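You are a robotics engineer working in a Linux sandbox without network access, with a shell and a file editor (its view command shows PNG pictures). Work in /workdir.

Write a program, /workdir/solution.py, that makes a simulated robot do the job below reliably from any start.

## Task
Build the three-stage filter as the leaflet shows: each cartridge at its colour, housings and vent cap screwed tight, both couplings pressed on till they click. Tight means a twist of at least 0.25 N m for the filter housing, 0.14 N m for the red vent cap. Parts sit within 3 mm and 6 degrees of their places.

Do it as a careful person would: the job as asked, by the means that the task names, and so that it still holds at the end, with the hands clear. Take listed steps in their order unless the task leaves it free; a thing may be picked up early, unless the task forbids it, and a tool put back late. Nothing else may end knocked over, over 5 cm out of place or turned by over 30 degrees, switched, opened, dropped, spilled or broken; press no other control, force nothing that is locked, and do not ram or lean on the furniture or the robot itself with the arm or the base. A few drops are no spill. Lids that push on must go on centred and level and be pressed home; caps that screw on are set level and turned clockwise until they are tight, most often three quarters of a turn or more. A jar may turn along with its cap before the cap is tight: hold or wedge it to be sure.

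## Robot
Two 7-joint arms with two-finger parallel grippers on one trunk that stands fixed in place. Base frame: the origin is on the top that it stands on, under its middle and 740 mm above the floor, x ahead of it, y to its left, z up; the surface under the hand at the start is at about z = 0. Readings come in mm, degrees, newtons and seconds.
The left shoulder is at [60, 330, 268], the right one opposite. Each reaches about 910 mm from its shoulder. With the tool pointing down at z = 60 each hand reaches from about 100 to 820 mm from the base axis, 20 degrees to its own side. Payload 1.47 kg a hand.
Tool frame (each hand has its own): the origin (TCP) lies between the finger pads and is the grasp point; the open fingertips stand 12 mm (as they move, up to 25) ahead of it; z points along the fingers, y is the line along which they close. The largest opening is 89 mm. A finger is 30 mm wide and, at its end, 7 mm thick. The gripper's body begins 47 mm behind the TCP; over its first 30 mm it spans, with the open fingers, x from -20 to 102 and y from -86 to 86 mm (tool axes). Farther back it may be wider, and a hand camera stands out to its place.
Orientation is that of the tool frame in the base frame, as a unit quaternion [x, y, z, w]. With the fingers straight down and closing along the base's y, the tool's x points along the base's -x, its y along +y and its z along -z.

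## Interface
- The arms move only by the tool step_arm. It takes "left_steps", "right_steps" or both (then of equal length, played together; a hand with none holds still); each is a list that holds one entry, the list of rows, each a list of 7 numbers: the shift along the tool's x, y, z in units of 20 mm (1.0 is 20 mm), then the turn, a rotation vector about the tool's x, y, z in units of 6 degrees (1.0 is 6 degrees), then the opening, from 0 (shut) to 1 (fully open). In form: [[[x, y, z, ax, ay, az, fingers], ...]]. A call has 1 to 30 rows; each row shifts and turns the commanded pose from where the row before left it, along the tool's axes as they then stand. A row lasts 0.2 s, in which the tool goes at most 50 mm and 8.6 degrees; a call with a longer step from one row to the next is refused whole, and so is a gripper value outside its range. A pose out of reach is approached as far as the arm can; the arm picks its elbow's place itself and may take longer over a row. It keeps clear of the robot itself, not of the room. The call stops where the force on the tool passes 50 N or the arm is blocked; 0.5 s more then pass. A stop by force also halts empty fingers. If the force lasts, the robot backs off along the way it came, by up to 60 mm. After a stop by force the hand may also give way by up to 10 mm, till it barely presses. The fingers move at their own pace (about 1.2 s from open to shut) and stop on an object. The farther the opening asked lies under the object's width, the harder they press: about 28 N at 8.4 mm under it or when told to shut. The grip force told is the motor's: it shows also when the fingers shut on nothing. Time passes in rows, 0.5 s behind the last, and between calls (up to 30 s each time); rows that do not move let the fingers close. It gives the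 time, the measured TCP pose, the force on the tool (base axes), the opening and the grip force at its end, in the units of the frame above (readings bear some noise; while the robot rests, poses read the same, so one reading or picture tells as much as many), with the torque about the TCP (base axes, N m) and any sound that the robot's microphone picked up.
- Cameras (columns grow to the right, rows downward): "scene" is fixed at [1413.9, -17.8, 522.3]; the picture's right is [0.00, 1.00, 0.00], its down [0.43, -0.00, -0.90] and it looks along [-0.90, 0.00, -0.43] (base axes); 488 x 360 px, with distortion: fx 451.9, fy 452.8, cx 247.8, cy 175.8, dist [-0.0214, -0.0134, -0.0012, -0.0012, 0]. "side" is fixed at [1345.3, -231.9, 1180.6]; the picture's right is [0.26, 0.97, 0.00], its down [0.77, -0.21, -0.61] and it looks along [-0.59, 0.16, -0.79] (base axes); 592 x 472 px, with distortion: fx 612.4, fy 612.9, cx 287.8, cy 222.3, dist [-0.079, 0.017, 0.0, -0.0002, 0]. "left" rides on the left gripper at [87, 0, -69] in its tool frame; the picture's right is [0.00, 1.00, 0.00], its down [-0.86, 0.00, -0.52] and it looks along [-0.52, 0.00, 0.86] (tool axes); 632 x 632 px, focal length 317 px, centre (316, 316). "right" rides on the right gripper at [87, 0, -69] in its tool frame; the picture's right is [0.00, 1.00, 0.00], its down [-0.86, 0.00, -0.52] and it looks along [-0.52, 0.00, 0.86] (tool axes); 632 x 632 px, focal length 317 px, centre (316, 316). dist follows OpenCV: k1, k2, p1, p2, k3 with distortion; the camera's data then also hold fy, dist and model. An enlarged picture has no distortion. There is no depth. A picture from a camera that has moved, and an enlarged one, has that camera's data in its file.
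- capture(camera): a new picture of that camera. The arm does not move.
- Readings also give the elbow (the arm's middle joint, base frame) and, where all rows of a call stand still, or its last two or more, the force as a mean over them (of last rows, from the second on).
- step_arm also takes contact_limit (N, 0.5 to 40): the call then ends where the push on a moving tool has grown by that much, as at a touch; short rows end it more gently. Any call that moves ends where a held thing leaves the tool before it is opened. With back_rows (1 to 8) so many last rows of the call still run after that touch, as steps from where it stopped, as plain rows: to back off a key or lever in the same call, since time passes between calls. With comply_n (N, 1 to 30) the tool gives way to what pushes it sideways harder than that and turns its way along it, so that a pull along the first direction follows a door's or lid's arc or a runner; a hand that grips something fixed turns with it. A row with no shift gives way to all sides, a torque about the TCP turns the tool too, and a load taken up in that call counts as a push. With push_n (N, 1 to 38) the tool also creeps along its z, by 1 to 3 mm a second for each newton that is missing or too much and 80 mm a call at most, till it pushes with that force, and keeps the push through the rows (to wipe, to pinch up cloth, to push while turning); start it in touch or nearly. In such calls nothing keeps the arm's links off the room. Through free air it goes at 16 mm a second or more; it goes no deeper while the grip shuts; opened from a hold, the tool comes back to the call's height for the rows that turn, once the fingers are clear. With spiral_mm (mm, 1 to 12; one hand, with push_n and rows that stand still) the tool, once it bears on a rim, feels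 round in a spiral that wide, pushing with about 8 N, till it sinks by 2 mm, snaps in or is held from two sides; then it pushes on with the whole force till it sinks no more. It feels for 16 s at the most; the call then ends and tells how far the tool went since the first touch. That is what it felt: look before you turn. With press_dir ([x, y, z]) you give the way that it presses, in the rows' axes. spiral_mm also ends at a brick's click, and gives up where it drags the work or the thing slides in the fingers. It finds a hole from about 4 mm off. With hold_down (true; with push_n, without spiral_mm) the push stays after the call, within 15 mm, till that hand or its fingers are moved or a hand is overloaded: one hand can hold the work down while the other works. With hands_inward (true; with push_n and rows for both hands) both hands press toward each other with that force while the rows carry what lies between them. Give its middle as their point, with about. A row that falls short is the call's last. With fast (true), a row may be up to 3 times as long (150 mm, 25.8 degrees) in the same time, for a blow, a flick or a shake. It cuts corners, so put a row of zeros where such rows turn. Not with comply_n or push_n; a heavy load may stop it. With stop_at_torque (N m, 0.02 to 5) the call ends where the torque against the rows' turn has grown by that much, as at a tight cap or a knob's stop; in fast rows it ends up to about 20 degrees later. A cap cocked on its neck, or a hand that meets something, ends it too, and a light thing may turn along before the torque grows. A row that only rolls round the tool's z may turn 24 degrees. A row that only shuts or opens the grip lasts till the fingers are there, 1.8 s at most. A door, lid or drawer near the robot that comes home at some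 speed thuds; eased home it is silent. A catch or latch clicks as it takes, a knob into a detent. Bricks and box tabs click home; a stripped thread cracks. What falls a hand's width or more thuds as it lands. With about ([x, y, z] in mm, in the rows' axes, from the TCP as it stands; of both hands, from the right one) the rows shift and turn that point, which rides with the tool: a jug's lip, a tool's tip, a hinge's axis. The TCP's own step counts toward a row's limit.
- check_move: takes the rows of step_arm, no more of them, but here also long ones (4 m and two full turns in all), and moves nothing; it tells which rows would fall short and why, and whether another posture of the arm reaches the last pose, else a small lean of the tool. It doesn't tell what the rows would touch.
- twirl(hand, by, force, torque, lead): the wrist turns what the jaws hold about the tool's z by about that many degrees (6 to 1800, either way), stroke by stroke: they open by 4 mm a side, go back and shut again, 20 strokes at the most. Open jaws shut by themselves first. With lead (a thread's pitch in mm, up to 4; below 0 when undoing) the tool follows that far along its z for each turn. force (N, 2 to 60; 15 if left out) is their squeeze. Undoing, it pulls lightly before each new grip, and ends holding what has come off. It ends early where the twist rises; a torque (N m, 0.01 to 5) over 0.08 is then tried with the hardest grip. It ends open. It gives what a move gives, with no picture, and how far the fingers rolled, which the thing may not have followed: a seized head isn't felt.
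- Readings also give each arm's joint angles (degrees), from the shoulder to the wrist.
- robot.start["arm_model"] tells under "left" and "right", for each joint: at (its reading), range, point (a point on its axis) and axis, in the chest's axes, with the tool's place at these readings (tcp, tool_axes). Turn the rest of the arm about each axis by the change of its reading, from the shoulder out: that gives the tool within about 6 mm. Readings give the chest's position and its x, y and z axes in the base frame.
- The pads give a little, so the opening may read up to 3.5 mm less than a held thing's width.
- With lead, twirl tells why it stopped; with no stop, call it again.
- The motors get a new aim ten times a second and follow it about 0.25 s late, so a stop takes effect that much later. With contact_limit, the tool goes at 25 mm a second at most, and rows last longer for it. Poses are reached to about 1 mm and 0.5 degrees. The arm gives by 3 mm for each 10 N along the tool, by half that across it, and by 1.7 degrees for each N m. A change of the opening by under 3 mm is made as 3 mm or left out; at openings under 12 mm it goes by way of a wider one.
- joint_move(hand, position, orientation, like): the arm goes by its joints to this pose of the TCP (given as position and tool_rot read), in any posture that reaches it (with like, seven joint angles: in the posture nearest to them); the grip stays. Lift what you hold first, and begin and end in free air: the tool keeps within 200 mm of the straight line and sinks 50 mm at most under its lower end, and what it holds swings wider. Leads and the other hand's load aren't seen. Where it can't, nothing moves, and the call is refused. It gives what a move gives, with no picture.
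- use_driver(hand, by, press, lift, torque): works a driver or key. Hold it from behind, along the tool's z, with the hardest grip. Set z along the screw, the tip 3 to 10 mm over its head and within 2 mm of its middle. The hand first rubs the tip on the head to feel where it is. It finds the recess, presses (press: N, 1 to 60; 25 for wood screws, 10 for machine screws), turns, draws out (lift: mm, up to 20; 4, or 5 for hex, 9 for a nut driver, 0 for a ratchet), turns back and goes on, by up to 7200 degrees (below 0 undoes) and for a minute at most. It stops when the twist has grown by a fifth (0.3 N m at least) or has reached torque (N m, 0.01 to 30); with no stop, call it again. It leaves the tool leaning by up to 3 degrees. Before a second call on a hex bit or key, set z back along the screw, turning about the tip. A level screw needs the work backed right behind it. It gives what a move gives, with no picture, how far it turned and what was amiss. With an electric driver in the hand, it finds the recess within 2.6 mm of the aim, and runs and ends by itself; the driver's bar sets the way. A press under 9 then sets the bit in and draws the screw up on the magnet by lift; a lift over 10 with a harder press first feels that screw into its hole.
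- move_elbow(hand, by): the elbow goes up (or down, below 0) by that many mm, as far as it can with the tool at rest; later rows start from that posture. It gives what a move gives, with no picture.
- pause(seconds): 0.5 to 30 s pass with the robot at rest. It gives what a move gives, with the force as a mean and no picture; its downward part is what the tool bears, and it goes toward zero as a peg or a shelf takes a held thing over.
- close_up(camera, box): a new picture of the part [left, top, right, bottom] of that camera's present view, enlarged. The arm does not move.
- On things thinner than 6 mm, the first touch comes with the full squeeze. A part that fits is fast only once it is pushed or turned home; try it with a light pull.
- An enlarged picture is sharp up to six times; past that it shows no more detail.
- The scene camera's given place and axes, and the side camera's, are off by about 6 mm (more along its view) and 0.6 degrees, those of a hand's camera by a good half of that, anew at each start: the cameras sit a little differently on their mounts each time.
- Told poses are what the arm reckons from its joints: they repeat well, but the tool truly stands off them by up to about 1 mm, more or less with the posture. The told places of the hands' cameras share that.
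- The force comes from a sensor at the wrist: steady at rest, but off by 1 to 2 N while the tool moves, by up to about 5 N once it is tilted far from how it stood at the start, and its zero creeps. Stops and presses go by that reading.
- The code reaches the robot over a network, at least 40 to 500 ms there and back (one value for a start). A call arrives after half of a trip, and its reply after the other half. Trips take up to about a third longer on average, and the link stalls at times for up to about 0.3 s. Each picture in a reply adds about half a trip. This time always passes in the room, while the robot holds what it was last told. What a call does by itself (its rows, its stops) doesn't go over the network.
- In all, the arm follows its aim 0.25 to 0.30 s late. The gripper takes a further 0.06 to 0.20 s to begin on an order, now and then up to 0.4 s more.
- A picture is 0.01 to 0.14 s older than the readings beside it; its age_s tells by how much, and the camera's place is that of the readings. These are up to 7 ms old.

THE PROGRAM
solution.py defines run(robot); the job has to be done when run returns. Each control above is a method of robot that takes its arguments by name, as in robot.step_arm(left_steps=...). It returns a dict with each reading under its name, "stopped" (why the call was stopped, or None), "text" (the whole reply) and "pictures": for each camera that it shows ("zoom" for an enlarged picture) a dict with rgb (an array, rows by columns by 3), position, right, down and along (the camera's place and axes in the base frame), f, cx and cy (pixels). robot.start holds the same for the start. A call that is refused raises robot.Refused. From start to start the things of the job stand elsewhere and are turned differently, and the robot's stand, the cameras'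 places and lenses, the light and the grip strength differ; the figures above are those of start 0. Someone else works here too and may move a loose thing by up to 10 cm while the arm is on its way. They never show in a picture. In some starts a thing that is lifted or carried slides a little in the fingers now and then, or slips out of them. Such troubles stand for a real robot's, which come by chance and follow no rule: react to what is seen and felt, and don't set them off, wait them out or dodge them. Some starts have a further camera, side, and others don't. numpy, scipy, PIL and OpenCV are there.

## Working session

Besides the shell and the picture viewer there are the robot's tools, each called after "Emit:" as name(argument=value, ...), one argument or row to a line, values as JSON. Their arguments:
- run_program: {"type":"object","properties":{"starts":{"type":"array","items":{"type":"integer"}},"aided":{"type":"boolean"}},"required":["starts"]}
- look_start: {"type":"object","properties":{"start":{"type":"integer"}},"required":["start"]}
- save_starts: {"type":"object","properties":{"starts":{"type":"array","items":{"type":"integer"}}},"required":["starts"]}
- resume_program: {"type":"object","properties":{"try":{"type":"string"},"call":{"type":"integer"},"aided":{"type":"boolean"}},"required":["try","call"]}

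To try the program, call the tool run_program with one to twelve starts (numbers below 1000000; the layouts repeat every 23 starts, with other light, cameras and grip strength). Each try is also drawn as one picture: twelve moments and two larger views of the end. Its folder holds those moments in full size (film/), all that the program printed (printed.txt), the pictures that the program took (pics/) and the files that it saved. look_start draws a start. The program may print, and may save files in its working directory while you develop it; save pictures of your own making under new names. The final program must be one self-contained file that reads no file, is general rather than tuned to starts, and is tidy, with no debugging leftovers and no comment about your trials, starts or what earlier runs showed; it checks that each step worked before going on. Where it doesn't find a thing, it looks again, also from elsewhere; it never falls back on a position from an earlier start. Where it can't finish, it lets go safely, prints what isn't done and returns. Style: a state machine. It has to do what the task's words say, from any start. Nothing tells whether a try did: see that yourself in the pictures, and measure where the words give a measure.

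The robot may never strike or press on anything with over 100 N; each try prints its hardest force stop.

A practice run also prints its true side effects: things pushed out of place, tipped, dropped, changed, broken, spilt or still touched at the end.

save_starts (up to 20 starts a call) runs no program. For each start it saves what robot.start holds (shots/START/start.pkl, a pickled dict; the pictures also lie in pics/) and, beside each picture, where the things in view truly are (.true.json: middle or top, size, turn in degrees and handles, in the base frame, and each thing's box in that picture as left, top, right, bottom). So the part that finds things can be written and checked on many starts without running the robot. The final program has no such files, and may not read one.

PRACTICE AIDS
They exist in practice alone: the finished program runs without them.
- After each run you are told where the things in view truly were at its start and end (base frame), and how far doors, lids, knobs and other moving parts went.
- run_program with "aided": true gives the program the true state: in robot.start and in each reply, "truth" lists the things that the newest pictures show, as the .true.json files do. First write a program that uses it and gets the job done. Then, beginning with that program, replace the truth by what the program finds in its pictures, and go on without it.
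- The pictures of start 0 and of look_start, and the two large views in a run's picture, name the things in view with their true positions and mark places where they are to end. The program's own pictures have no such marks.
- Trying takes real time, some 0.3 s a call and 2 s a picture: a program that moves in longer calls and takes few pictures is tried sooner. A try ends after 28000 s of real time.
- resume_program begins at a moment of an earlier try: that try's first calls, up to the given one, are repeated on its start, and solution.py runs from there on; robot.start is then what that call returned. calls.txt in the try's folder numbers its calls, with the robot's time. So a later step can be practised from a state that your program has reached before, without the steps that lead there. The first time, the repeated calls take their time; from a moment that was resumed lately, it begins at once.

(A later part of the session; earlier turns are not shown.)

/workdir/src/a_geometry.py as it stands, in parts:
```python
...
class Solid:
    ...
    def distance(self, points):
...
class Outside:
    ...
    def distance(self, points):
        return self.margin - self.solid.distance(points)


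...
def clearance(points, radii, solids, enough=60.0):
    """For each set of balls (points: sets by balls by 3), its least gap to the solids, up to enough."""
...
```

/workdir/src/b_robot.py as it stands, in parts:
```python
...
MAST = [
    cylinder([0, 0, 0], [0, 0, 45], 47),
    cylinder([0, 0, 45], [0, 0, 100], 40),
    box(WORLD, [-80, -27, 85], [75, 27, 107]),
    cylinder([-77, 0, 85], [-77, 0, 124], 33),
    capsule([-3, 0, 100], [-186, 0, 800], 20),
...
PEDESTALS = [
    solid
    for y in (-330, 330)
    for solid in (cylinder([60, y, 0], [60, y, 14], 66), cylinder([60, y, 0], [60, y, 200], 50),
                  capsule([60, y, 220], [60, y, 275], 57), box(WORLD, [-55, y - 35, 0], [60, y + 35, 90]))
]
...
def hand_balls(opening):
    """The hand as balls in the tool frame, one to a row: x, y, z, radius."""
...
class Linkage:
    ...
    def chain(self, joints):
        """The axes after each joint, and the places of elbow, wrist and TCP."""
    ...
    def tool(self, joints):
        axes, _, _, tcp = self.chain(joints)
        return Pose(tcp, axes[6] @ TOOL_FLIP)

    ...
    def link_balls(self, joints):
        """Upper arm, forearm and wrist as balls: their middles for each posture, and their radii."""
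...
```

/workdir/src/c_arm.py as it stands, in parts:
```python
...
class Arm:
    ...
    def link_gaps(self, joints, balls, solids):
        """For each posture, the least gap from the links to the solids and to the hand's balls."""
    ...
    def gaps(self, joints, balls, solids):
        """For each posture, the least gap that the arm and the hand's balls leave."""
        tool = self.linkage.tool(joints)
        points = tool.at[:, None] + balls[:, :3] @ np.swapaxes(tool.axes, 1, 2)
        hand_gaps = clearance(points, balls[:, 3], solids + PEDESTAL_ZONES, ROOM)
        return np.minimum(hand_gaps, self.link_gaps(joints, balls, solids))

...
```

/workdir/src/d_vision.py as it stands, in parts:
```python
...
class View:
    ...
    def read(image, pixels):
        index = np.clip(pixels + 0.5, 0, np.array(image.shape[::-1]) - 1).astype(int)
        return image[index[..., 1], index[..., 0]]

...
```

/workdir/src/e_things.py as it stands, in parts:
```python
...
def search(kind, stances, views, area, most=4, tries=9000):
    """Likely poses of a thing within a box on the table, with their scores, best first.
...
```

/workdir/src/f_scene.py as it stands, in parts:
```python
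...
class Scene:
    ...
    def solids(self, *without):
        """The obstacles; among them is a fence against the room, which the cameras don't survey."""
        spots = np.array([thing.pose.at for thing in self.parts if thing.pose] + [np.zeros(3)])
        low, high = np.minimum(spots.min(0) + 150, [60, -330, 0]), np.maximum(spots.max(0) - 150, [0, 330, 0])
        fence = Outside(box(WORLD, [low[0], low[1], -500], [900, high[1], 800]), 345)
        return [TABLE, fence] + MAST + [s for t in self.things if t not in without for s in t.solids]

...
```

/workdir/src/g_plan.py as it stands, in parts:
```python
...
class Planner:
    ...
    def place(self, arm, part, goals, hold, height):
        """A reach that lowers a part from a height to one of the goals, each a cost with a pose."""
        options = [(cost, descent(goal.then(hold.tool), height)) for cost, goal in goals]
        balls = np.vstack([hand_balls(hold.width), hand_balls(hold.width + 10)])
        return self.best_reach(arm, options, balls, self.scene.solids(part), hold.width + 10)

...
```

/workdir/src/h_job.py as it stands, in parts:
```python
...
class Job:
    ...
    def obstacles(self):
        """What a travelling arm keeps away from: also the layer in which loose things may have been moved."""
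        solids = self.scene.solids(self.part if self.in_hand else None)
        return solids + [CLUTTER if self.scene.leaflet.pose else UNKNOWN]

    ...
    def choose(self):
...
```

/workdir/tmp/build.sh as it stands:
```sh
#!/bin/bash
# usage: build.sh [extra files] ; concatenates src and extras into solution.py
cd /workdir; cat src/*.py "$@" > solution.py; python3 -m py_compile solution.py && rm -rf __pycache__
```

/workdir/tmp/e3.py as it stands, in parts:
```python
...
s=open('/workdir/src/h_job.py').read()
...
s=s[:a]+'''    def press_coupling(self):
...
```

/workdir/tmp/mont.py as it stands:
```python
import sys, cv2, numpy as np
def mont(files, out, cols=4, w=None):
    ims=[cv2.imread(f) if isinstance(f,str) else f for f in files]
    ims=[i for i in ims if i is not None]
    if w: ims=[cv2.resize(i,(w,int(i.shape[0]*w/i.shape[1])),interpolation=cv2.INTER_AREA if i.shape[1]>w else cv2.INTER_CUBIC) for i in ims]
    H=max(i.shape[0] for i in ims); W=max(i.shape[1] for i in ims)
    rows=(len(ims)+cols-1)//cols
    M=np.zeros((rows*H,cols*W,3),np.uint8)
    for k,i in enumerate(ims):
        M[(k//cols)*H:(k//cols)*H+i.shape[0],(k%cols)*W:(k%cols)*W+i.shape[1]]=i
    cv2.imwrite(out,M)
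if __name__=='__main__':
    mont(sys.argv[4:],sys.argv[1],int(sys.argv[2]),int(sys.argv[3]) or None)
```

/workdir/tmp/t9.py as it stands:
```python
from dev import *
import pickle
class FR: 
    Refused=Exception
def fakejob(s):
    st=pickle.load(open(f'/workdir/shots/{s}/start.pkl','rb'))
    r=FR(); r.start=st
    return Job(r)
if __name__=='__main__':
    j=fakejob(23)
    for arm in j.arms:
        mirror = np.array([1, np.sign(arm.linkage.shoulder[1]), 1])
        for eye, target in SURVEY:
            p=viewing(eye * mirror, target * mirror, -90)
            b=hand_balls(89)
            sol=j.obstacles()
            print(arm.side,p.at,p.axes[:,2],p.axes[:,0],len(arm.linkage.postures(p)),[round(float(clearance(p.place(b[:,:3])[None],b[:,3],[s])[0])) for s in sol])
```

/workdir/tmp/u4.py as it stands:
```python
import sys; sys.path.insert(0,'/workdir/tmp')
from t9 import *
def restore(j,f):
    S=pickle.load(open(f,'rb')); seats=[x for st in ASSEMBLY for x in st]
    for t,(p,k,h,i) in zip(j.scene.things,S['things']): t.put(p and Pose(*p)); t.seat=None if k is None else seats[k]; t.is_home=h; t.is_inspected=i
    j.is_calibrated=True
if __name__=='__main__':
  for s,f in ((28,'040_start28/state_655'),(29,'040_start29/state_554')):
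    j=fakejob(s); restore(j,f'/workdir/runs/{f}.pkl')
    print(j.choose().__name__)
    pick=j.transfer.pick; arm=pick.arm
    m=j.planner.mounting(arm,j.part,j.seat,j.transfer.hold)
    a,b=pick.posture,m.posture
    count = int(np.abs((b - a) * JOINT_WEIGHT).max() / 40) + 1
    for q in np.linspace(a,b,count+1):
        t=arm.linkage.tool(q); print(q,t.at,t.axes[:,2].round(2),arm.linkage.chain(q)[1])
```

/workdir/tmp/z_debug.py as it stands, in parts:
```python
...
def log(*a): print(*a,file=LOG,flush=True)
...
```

```bash
cd /workdir && grep -A22 '^pull_board' runs/051_start38/log.txt | cut -c1-170 | head -34; echo; grep -B12 -A3 'left the tool' runs/051_start42/log.txt | cut -c1-170 | tail -18
```

```text
pull_board call 116 t=278 cpu=33 wall=300 green coupling
    #117 joint_move left [ 90.  -1. -23.  18.  36. 100.  21.] [ 37.  14. 883.]
  REFUSED joint_move left [ 78.4  -9.8 -32.8  63.4  74.   50.8  39.9] [314.2 -43.3 925.5] L [93.5, -1.2, -25.7, 18.2, 35.1, 99.9, 21.5] R [48.3, -4.1, 8.1, 129.3, 22.7, 7
    #118 joint_move left [ 86.  -6. -29.  41.  55.  75.  31.] [128. -43. 930.]
    #119 joint_move left [ 78. -10. -33.  63.  74.  51.  40.] [314. -43. 926.]
    #120 joint_move left [ 66. -19. -42. 109. 112.   2.  58.] [632. 197. 547.] OFF [-4.9  1.3  3.7  0.6 -2.   1.7  3.7]
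    #121 joint_move left [ 54. -27. -52. 154. 151. -48.  77.] [248. 375. 115.]
    #122 step_arm left [247.6 374.9 115.2] F [ 0.1 -0.6  0.1] o 81.9  
  005_pull_board seal board ok=True sc=0.71 at [179.7 296.9   0. ] tilt 0.0 moved [-1.6  3.2  0. ] 0.0 err [ -0.3  -1.1 -11. ] ttilt 0
    #126 step_arm left [245.1 379.2 115.4] F [-0.1 -0.8 -0.1] o 81.9  
    #127 step_arm left [244.4 379.3  27.5] F [-0.5 -0.2  0.3] o 81.9  
    #128 step_arm left [244.7 379.2  19.3] F [-0.4  0.3 -0.1] o 81.9  
    #129 step_arm left [244.7 379.3  19.4] F [-0.6  0.6  0.8] o 70.1  
    #130 step_arm left [268.1 356.3  19.5] F [-0.9 -0.7  1.2] o 70.1  
    #131 step_arm left [268.2 356.4  19.5] F [ 0.1 -0.5  0.2] o 81.6  
    #132 step_arm left [267.9 356.9 114.3] F [-0.3 -0.1 -0.2] o 81.6  
choose call 132 t=308 cpu=33 wall=333 
tip_ring call 132 t=308 cpu=33 wall=333 seal ring
    #133 joint_move left [ 60. -20. -47. 108. 110.   3.  78.] [651. 323. 555.]
    #134 joint_move left [ 54. -15. -37.  65.  70.  52.  73.] [442. 171. 938.]
    #135 joint_move left [ 77. -20. -18.  65.  35.  71.  36.] [201. -20. 850.]
    #136 joint_move left [100. -25.   0.  65.   0.  90.   0.] [  4.  12. 768.]
    #137 joint_move right [ 81.  20.  -1. 108.   0.  52. 119.] [150. 207. 132.]

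--
    #285 step_arm left [ 318.3 -257.7   40.1] F [0.6 0.2 0.3] o 58.4 stopped in row 6 (left hand): the force on the tool changed by as much as was asked; the commanded po
    #286 step_arm left [ 318.1 -256.7   38.8] F [ 0.8 -0.2 -0.7] o 63.7  
    #287 step_arm left [ 317.6 -257.   134.9] F [ 1.  -0.4 -0.6] o 63.7  
fetch_ring call 287 t=612 cpu=42 wall=592 seal ring
    #288 joint_move left [ 67.  33.   1.  86.  -1.  61. -66.] [ 299. -239.  142.]
    #289 step_arm left [ 298.8 -238.9  142.1] F [ 1.  -0.3 -0.2] o 23.4  
  021_fetch_ring seal ring ok=True sc=0.87 at [ 313.7 -254.6   21.1] tilt 17.9 moved [-1.1 -0.6 -0.2] 0.6 err [-0.3  0.4  2.1] ttilt 18
    #293 step_arm left [ 299.1 -240.3  142.4] F [ 0.9 -0.2 -0.3] o 23.4  
    #294 step_arm left [ 299.  -240.7   63.7] F [ 1.  -0.4 -0.1] o 23.4  
    #295 step_arm left [ 299.1 -240.5   49.5] F [ 0.9 -0.2 -0.2] o 23.4  
    #296 step_arm left [ 299.  -240.5   47. ] F [ 0.7 -0.2  0.2] o 23.4 stopped in row 13 (left hand): the force on the tool changed by as much as was asked; the commande
    #297 step_arm left [ 299.  -240.5   47. ] F [ 1.2 -0.2 -0.2] o 11.9  
    #298 step_arm left [ 298.8 -240.8  138.3] F [ 0.8 -0.4 -0.1] o 0.0 stopped in row 12 (left hand): the held thing left the tool; the commanded pose is now the measured
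SETBACK the left hand was stopped: stopped in row 12 (left hand): the held thing left the tool; the commanded pose is now the measured one
recover call 299 t=635 cpu=42 wall=614 seal ring
    #300 step_arm left [ 298.8 -240.6  138.3] F [ 0.9 -0.2  0. ] o 10.1  
    #301 step_arm left [ 298.5 -240.5  233.4] F [ 0.9 -0.4 -0.3] o 10.1  
```

```bash
cd /workdir && grep -A22 '^fetch call 734' runs/051_start38/log.txt | cut -c1-260; grep REFUSED runs/051_start31/log.txt runs/051_start37/log.txt | cut -c1-260
```

```text
fetch call 734 t=1615 cpu=77 wall=1596 housing
    #735 joint_move left [ 14. -12.  -4.  99.  15.  88. -50.] [469. 201. 430.]
    #736 joint_move left [ 40. -25.   0.  65.   0.  90.   0.] [307. 123. 768.]
    #737 joint_move right [ 81.   2.   2.  47.   3. 113.  38.] [ 98.  86. 634.] OFF [-8.5 -0.3  9.   0.6 -0.6 -0.3  0.2]
    #738 joint_move right [ 87.  28.   2.  29.   3. 135.  76.] [ 63. 121. 495.]
    #739 joint_move right [ 92.  25. -14.  72. -25. 123. 109.] [238.  66. 346.]
    #740 joint_move right [ 98.  20.   9.  90. -28. 109. 107.] [ 60. 102. 263.]
  REFUSED joint_move right [101.4  34.8   1.7  89.1 -19.5  98.9 142. ] [ 44.9 111.7 129.9] L [40.7, -25.0, -0.4, 65.2, -0.2, 89.8, 0.2] R [96.7, 20.5, 10.0, 89.4, -27.9, 109.0, 106.9] it found no way there; nothing moved
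  REFUSED joint_move right [ 99.1  27.7   5.8  89.3 -23.7 103.9 124.5] [ 51.8 110.5 196.3] L [40.7, -25.0, -0.4, 65.2, -0.2, 89.8, 0.2] R [96.7, 20.5, 10.0, 89.4, -27.9, 109.0, 106.9] it found no way there; nothing moved
  REFUSED joint_move right [ 97.9  24.1   7.9  89.3 -25.8 106.5 115.7] [ 56.3 107.2 229.9] L [40.7, -25.0, -0.4, 65.2, -0.2, 89.8, 0.2] R [96.7, 20.5, 10.0, 89.4, -27.9, 109.0, 106.9] it found no way there; nothing moved
    #741 joint_move right [ 97.  22.   9.  89. -27. 108. 111.] [ 59. 105. 247.]
  REFUSED joint_move right [ 97.9  24.1   7.9  89.3 -25.8 106.5 115.7] [ 56.3 107.2 229.9] L [40.7, -25.0, -0.4, 65.2, -0.2, 89.8, 0.2] R [96.8, 22.5, 9.5, 89.0, -27.0, 108.1, 111.3] it found no way there; nothing moved
    #742 step_arm right [ 58.5 105.1 244.8] F [ 1.5  1.3 -0.9] o 88.8  OUT
SETBACK joint_move was refused: it found no way there; nothing moved
choose call 742 t=1633 cpu=78 wall=1610 
  plan housing left slant 45 stop None 1s
fetch call 742 t=1633 cpu=79 wall=1611 housing
    #743 joint_move right [110.  16. -20.  58.  -3. 127.  81.] [ 52.  87. 456.]
    #744 joint_move right [123.   9. -49.  26.  21. 147.  50.] [ 26. -40. 635.] OFF [-4.9 -1.   9.8  0.3 -3.7 -0.6  1.5]
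    #745 joint_move right [100. -25.   0.  65.   0.  90.   0.] [  4. -12. 768.]
SETBACK the left arm finds no free path
recover call 745 t=1639 cpu=84 wall=1621 housing
    #746 step_arm left [306.7 122.3 767.4] F [-0.5  0.8  1.1] o 88.8  
runs/051_start31/log.txt:  REFUSED joint_move left [ 97.3  33.6  13.1  86.2 -22.8  98.6 160. ] [  -3.4 -132.5  150.7] L [79.1, 20.5, 14.7, 112.3, -26.5, 99.8, 164.5] R [96.4, -24.8, 1.2, 64.6, 2.2, 90.4, -1.4] it found no way there; nothing moved
runs/051_start31/log.txt:  REFUSED joint_move left [ 97.3  33.6  13.1  86.2 -22.8  98.6 160. ] [  -3.4 -132.5  150.7] L [88.1, 27.1, 14.0, 99.3, -24.8, 99.2, 162.3] R [96.4, -24.7, 1.2, 64.5, 2.2, 90.4, -1.3] it found no way there; nothing moved
runs/051_start31/log.txt:  REFUSED joint_move left [ 97.3  33.6  13.1  86.2 -22.8  98.6 160. ] [  -3.4 -132.5  150.7] L [92.9, 30.1, 13.3, 93.2, -23.7, 98.6, 161.1] R [96.4, -24.7, 1.2, 64.5, 2.2, 90.4, -1.4] it found no way there; nothing moved
runs/051_start31/log.txt:  REFUSED joint_move left [ 97.3  33.6  13.1  86.2 -22.8  98.6 160. ] [  -3.4 -132.5  150.7] L [94.2, 31.8, 14.2, 90.0, -23.5, 98.7, 160.7] R [96.4, -24.7, 1.2, 64.6, 2.2, 90.4, -1.4] it found no way there; nothing moved
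runs/051_start31/log.txt:  REFUSED joint_move left [ 35.6 -15.3  18.7 126.2 -97.6 -30.4  92.9] [ 180.7 -173.3  406. ] L [51.9, 3.3, 7.2, 115.9, -47.2, 9.7, 118.9] R [96.7, -25.1, 0.9, 65.1, 2.4, 90.0, -1.3] it found no way there; nothing moved
runs/051_start31/log.txt:  REFUSED joint_move left [ 43.8  -6.   12.9 121.1 -72.4 -10.3 105.9] [ 285.6 -225.3  421.4] L [51.9, 3.3, 7.2, 115.9, -47.2, 9.7, 118.9] R [96.7, -25.1, 0.9, 65.1, 2.4, 90.0, -1.3] it found no way there; nothing moved
runs/051_start31/log.txt:  REFUSED joint_move left [ 35.6 -15.3  18.7 126.2 -97.6 -30.4  92.9] [ 180.7 -173.3  406. ] L [48.3, -6.1, 8.6, 120.8, -73.2, -9.7, 106.3] R [96.7, -25.1, 0.9, 65.1, 2.4, 90.0, -1.3] it found no way there; nothing moved
runs/051_start37/log.txt:  REFUSED joint_move left [  -6.1  -24.6   35.   138.7 -100.5  -20.9   -5.5] [388.5 -22.5 306.5] L [22.0, -12.2, 23.6, 128.2, -51.0, 20.5, 73.5] R [99.1, -25.2, 0.3, 65.6, 0.6, 89.6, -0.3] it found no way there; nothing moved
runs/051_start37/log.txt:  REFUSED joint_move left [  -6.1  -24.6   35.   138.7 -100.5  -20.9   -5.5] [388.5 -22.5 306.5] L [8.1, -18.2, 29.2, 133.4, -75.4, 0.0, 33.5] R [99.1, -25.2, 0.3, 65.5, 0.6, 89.6, -0.3] it found no way there; nothing moved
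runs/051_start37/log.txt:  REFUSED joint_move left [ -33.8  -36.8   46.   149.  -150.7  -61.9  -84. ] [219.8 219.7 175.6] L [-4.6, -24.2, 33.6, 139.4, -99.4, -20.2, -7.2] R [99.1, -25.2, 0.3, 65.6, 0.6, 89.6, -0.3] it found no way there; nothing moved
```

```bash
cd /workdir && sed -n '/^tip_ring call 132/,/^recover/p' runs/051_start38/log.txt | cut -c1-200 | tail -12; python3 tmp/mont.py tmp/m.png 2 600 runs/051_start38/d_006_tip_ring.jpg runs/051_start38/d_007_tip_ring.jpg; ls runs/051_start38/film
```

```text
    #136 joint_move left [100. -25.   0.  65.   0.  90.   0.] [  4.  12. 768.]
    #137 joint_move right [ 81.  20.  -1. 108.   0.  52. 119.] [150. 207. 132.]
    #138 step_arm right [150.  206.6 131.6] F [-0.2  0.3  0.3] o 65.9  
  006_tip_ring seal ring ok=True sc=0.87 at [149.6 209.1  21.3] tilt 0.0 moved [-0.5  2.5  0. ] 0.0 err [0.6 0.1 0.3] ttilt 0
    #142 step_arm right [150.2 208.8 131.8] F [-0.3  0.1  0.2] o 65.9  
    #143 step_arm right [150.4 208.5  48.5] F [-0.4  0.3  0.3] o 65.9  
    #144 step_arm right [150.2 208.5  36.9] F [-0.1  0.   0.2] o 65.9  
    #145 step_arm right [150.2 208.4  36.9] F [-0.3 -0.1  0.3] o 58.4  
    #146 step_arm right [147.6 205.   42.4] F [-0.1  0.4  0.5] o 57.9  
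    #147 step_arm right [143.2 199.7  43.2] F [-0.2  0.   0.2] o 51.5 stopped in row 4 (right hand): the force on the tool passed its limit at 50 N (the readings are from after the stop); the commande
SETBACK the right hand was stopped: stopped in row 4 (right hand): the force on the tool passed its limit at 50 N (the readings are from after the stop); the commanded pose is now the measured one
recover call 147 t=335 cpu=35 wall=357 seal ring
00_0s.png
01_38s.png
02_106s.png
03_153s.png
04_270s.png
05_426s.png
06_586s.png
07_907s.png
08_1074s.png
09_1265s.png
10_1565s.png
11_1751s.png
```

View /workdir/tmp/m.png

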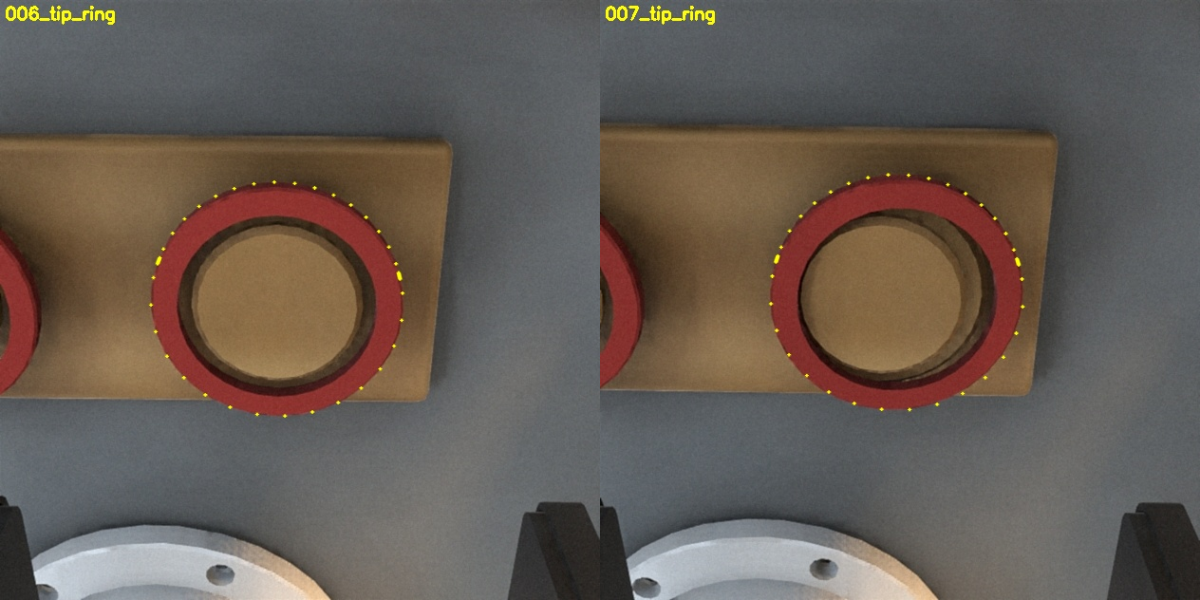

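```bash
cd /workdir && tmp/build.sh tmp/z_debug.py && cd tmp && cat > v2.py <<'EOF'
from u4 import *
np.set_printoptions(precision=1,suppress=True,linewidth=200)
j=fakejob(15); restore(j,'/workdir/runs/051_start38/state_742.pkl')
L,R=j.arms
for arm,q,oq,t in ((R,[96.8,22.5,9.5,89,-27,108.1,111.3],[40.7,-25,0,65,0,90,0],'ok'),(R,[97.9,24.1,7.9,89.3,-25.8,106.5,115.7],[40.7,-25,0,65,0,90,0],'no'),(R,[101.4,34.8,1.7,89.1,-19.5,98.9,142.],[40.7,-25,0,65,0,90,0],'no'),(L,[94.2,31.8,14.2,90.0,-23.5,98.7,160.7],[96.4,-25,0,65,0,90,0],'ok'),(L,[97.3,33.6,13.1,86.2,-22.8,98.6,160.],[96.4,-25,0,65,0,90,0],'?')):
    q=np.array([q]); b=hand_balls(89); tool=arm.linkage.tool(q[0]); pts=tool.place(b[:,:3]); links,rad=arm.linkage.link_balls(q)
    other=j.planner.other(arm).linkage.solids(np.array(oq,float))
    print(t,tool.at,'x',tool.axes[:,0].round(2),'hand-mast',[round(float((s.distance(pts)-b[:,3]).min())) for s in MAST],'ped',round(float(clearance(pts[None],b[:,3],PEDESTALS,300)[0])),'other',clearance(pts[None],b[:,3],other,300).round(),
       'links mast',clearance(links,rad,MAST,300).round(),'other',clearance(links,rad,other,300).round(),'wrist',arm.linkage.chain(q[0])[2])
L.readings['left_joint angles']=[40.7,-25,0,65,0,90,0]; L.readings['right_joint angles']=[100,-25,0,65,0,90,0]
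print(j.choose().__name__); p=j.transfer.pick; print(p.arm.side,p.posture,p.poses[0].at,p.poses[-1].at,p.poses[0].axes.T.round(2))
arm=p.arm; b=hand_balls(89); sol=j.obstacles()+j.planner.other(arm).linkage.solids(j.planner.other(arm).joints)
print('gaps',arm.gaps(np.array([arm.joints,p.posture]),b,sol),arm.gaps(np.array([p.posture]),hand_balls(p.opening),sol))
for q in np.linspace(arm.joints,p.posture,14): print(arm.linkage.tool(q).at,arm.gaps(q[None],b,sol),arm.link_gaps(q[None],b,sol))
EOF
python3 v2.py
```

```text
ok [ 59.2 105.1 247.4] x [0.8 0.1 0.6] hand-mast [196, 153, 146, 162, 65, 343] ped 56 other [0] links mast [15] other [28] wrist [-64.  161.5 467.3]
no [ 56.3 107.2 229.9] x [0.8 0.  0.6] hand-mast [183, 135, 128, 144, 60, 360] ped 53 other [-7] links mast [16] other [15] wrist [-63.6 167.  450.7]
no [ 44.8 111.7 130. ] x [ 0.6 -0.3  0.7] hand-mast [81, 38, 46, 72, 47, 463] ped 47 other [-33] links mast [13] other [-28] wrist [-57.7 194.8 352. ]
ok [  19.7 -117.9  149.5] x [0.5 0.5 0.7] hand-mast [95, 56, 60, 63, 49, 425] ped 57 other [32] links mast [14] other [53] wrist [ -74.8 -182.2  381.1]
? [  -3.3 -132.6  150.7] x [0.5 0.5 0.6] hand-mast [106, 69, 71, 65, 63, 419] ped 49 other [39] links mast [3] other [61] wrist [ -95.2 -187.6  385.6]
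fetch
right [101.4  34.8   1.7  89.1 -19.5  98.9 142. ] [ 44.9 111.7 129.9] [ 44.9 111.7  34.9] [[ 0.6 -0.3  0.7]
 [-0.6 -0.8  0.2]
 [ 0.5 -0.6 -0.7]]
gaps [ 26.7 -33.5] [-33.5]
[  4.  -12.4 767.5] [26.7] [30.]
[  1.1  30.8 723.9] [9.5] [30.]
[ -0.9  68.4 676.9] [30.] [30.]
[ -1.9 100.2 627.1] [24.] [30.]
[ -1.9 126.2 575.4] [20.2] [21.]
[ -0.9 146.1 522.4] [26.3] [26.3]
[  1.2 160.2 468.8] [30.] [30.]
[  4.4 168.4 415.4] [28.5] [30.]
[  8.7 171.1 362.7] [3.9] [30.]
[ 14.  168.4 311.4] [-26.1] [30.]
[ 20.4 160.7 262. ] [-34.4] [29.2]
[ 27.7 148.4 215. ] [-37.8] [7.]
[ 35.9 131.9 170.8] [-40.3] [-23.4]
[ 44.9 111.7 129.9] [-33.5] [-28.1]
```

```bash
cd /workdir && python3 - <<'EOF'
import glob,re
for d in sorted(glob.glob('runs/0[2-5]*')):
    try: L=open(d+'/log.txt').read().splitlines()
    except FileNotFoundError: continue
    st='';lifts=0;ev=[]
    for i,l in enumerate(L):
        if re.match(r'[a-z_]+ call',l):
            st=l
            if l.startswith(('set_on_seat','set_ring','set_aside')): lifts+=1
        if 'left the tool' in l and l.startswith('    #') and not st.startswith(('tip_ring','choose')): ev.append((lifts,st.split()[0],' '.join(st.split()[6:]),re.sub(r'F \[.*?\]','',l.strip())[:70]))
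        m=re.search(r'sc=([\d.]+)>([\d.]+) .*moved (\[.*?\]) ([\d.]+)',l)
        if m and float(m[2])>max(.45,float(m[1])+.15): ev.append((lifts,'SLIDE',' '.join(st.split()[6:]),m[3],m[4]))
    if lifts>3 or ev: print(d[5:],'lifts',lifts,*ev,sep='\n     ' if ev else ' ')
EOF
```

```text
036_start23 lifts 5
039_start23 lifts 7
039_start24 lifts 17
039_start25 lifts 4
040_start23 lifts 13
040_start25 lifts 12
040_start27
     lifts
     5
     (1, 'set_on_seat', 'vent cap', '#93 joint_move right [699.2 -73.5 128.3]  o 0.0 stopped (right hand): ')
040_start28 lifts 17
040_start29 lifts 16
040_start30 lifts 13
044_start34 lifts 17
044_start37 lifts 20
044_start42
     lifts
     18
     (1, 'SLIDE', 'vent cap', '[-0.   0.   3.9]', '0.0')
     (2, 'SLIDE', 'vent cap', '[-0.  -0.  -2.2]', '0.0')
     (4, 'fetch_ring', 'seal ring', '#361 step_arm left [ 312.6 -248.6  108.6]  o 0.0 stopped in row 8 (lef')
     (11, 'set_on_seat', 'housing', '#784 joint_move right [ 578.2 -323.2  196.8]  o 25.9 stopped (right ha')
     (17, 'SLIDE', 'green coupling', '[ 1.7 -1.7 -0.4]', '0.0')
051_start31 lifts 11
051_start37 lifts 16
051_start38 lifts 14
051_start42
     lifts
     2
     (2, 'fetch_ring', 'seal ring', '#298 step_arm left [ 298.8 -240.8  138.3]  o 0.0 stopped in row 12 (le')
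```

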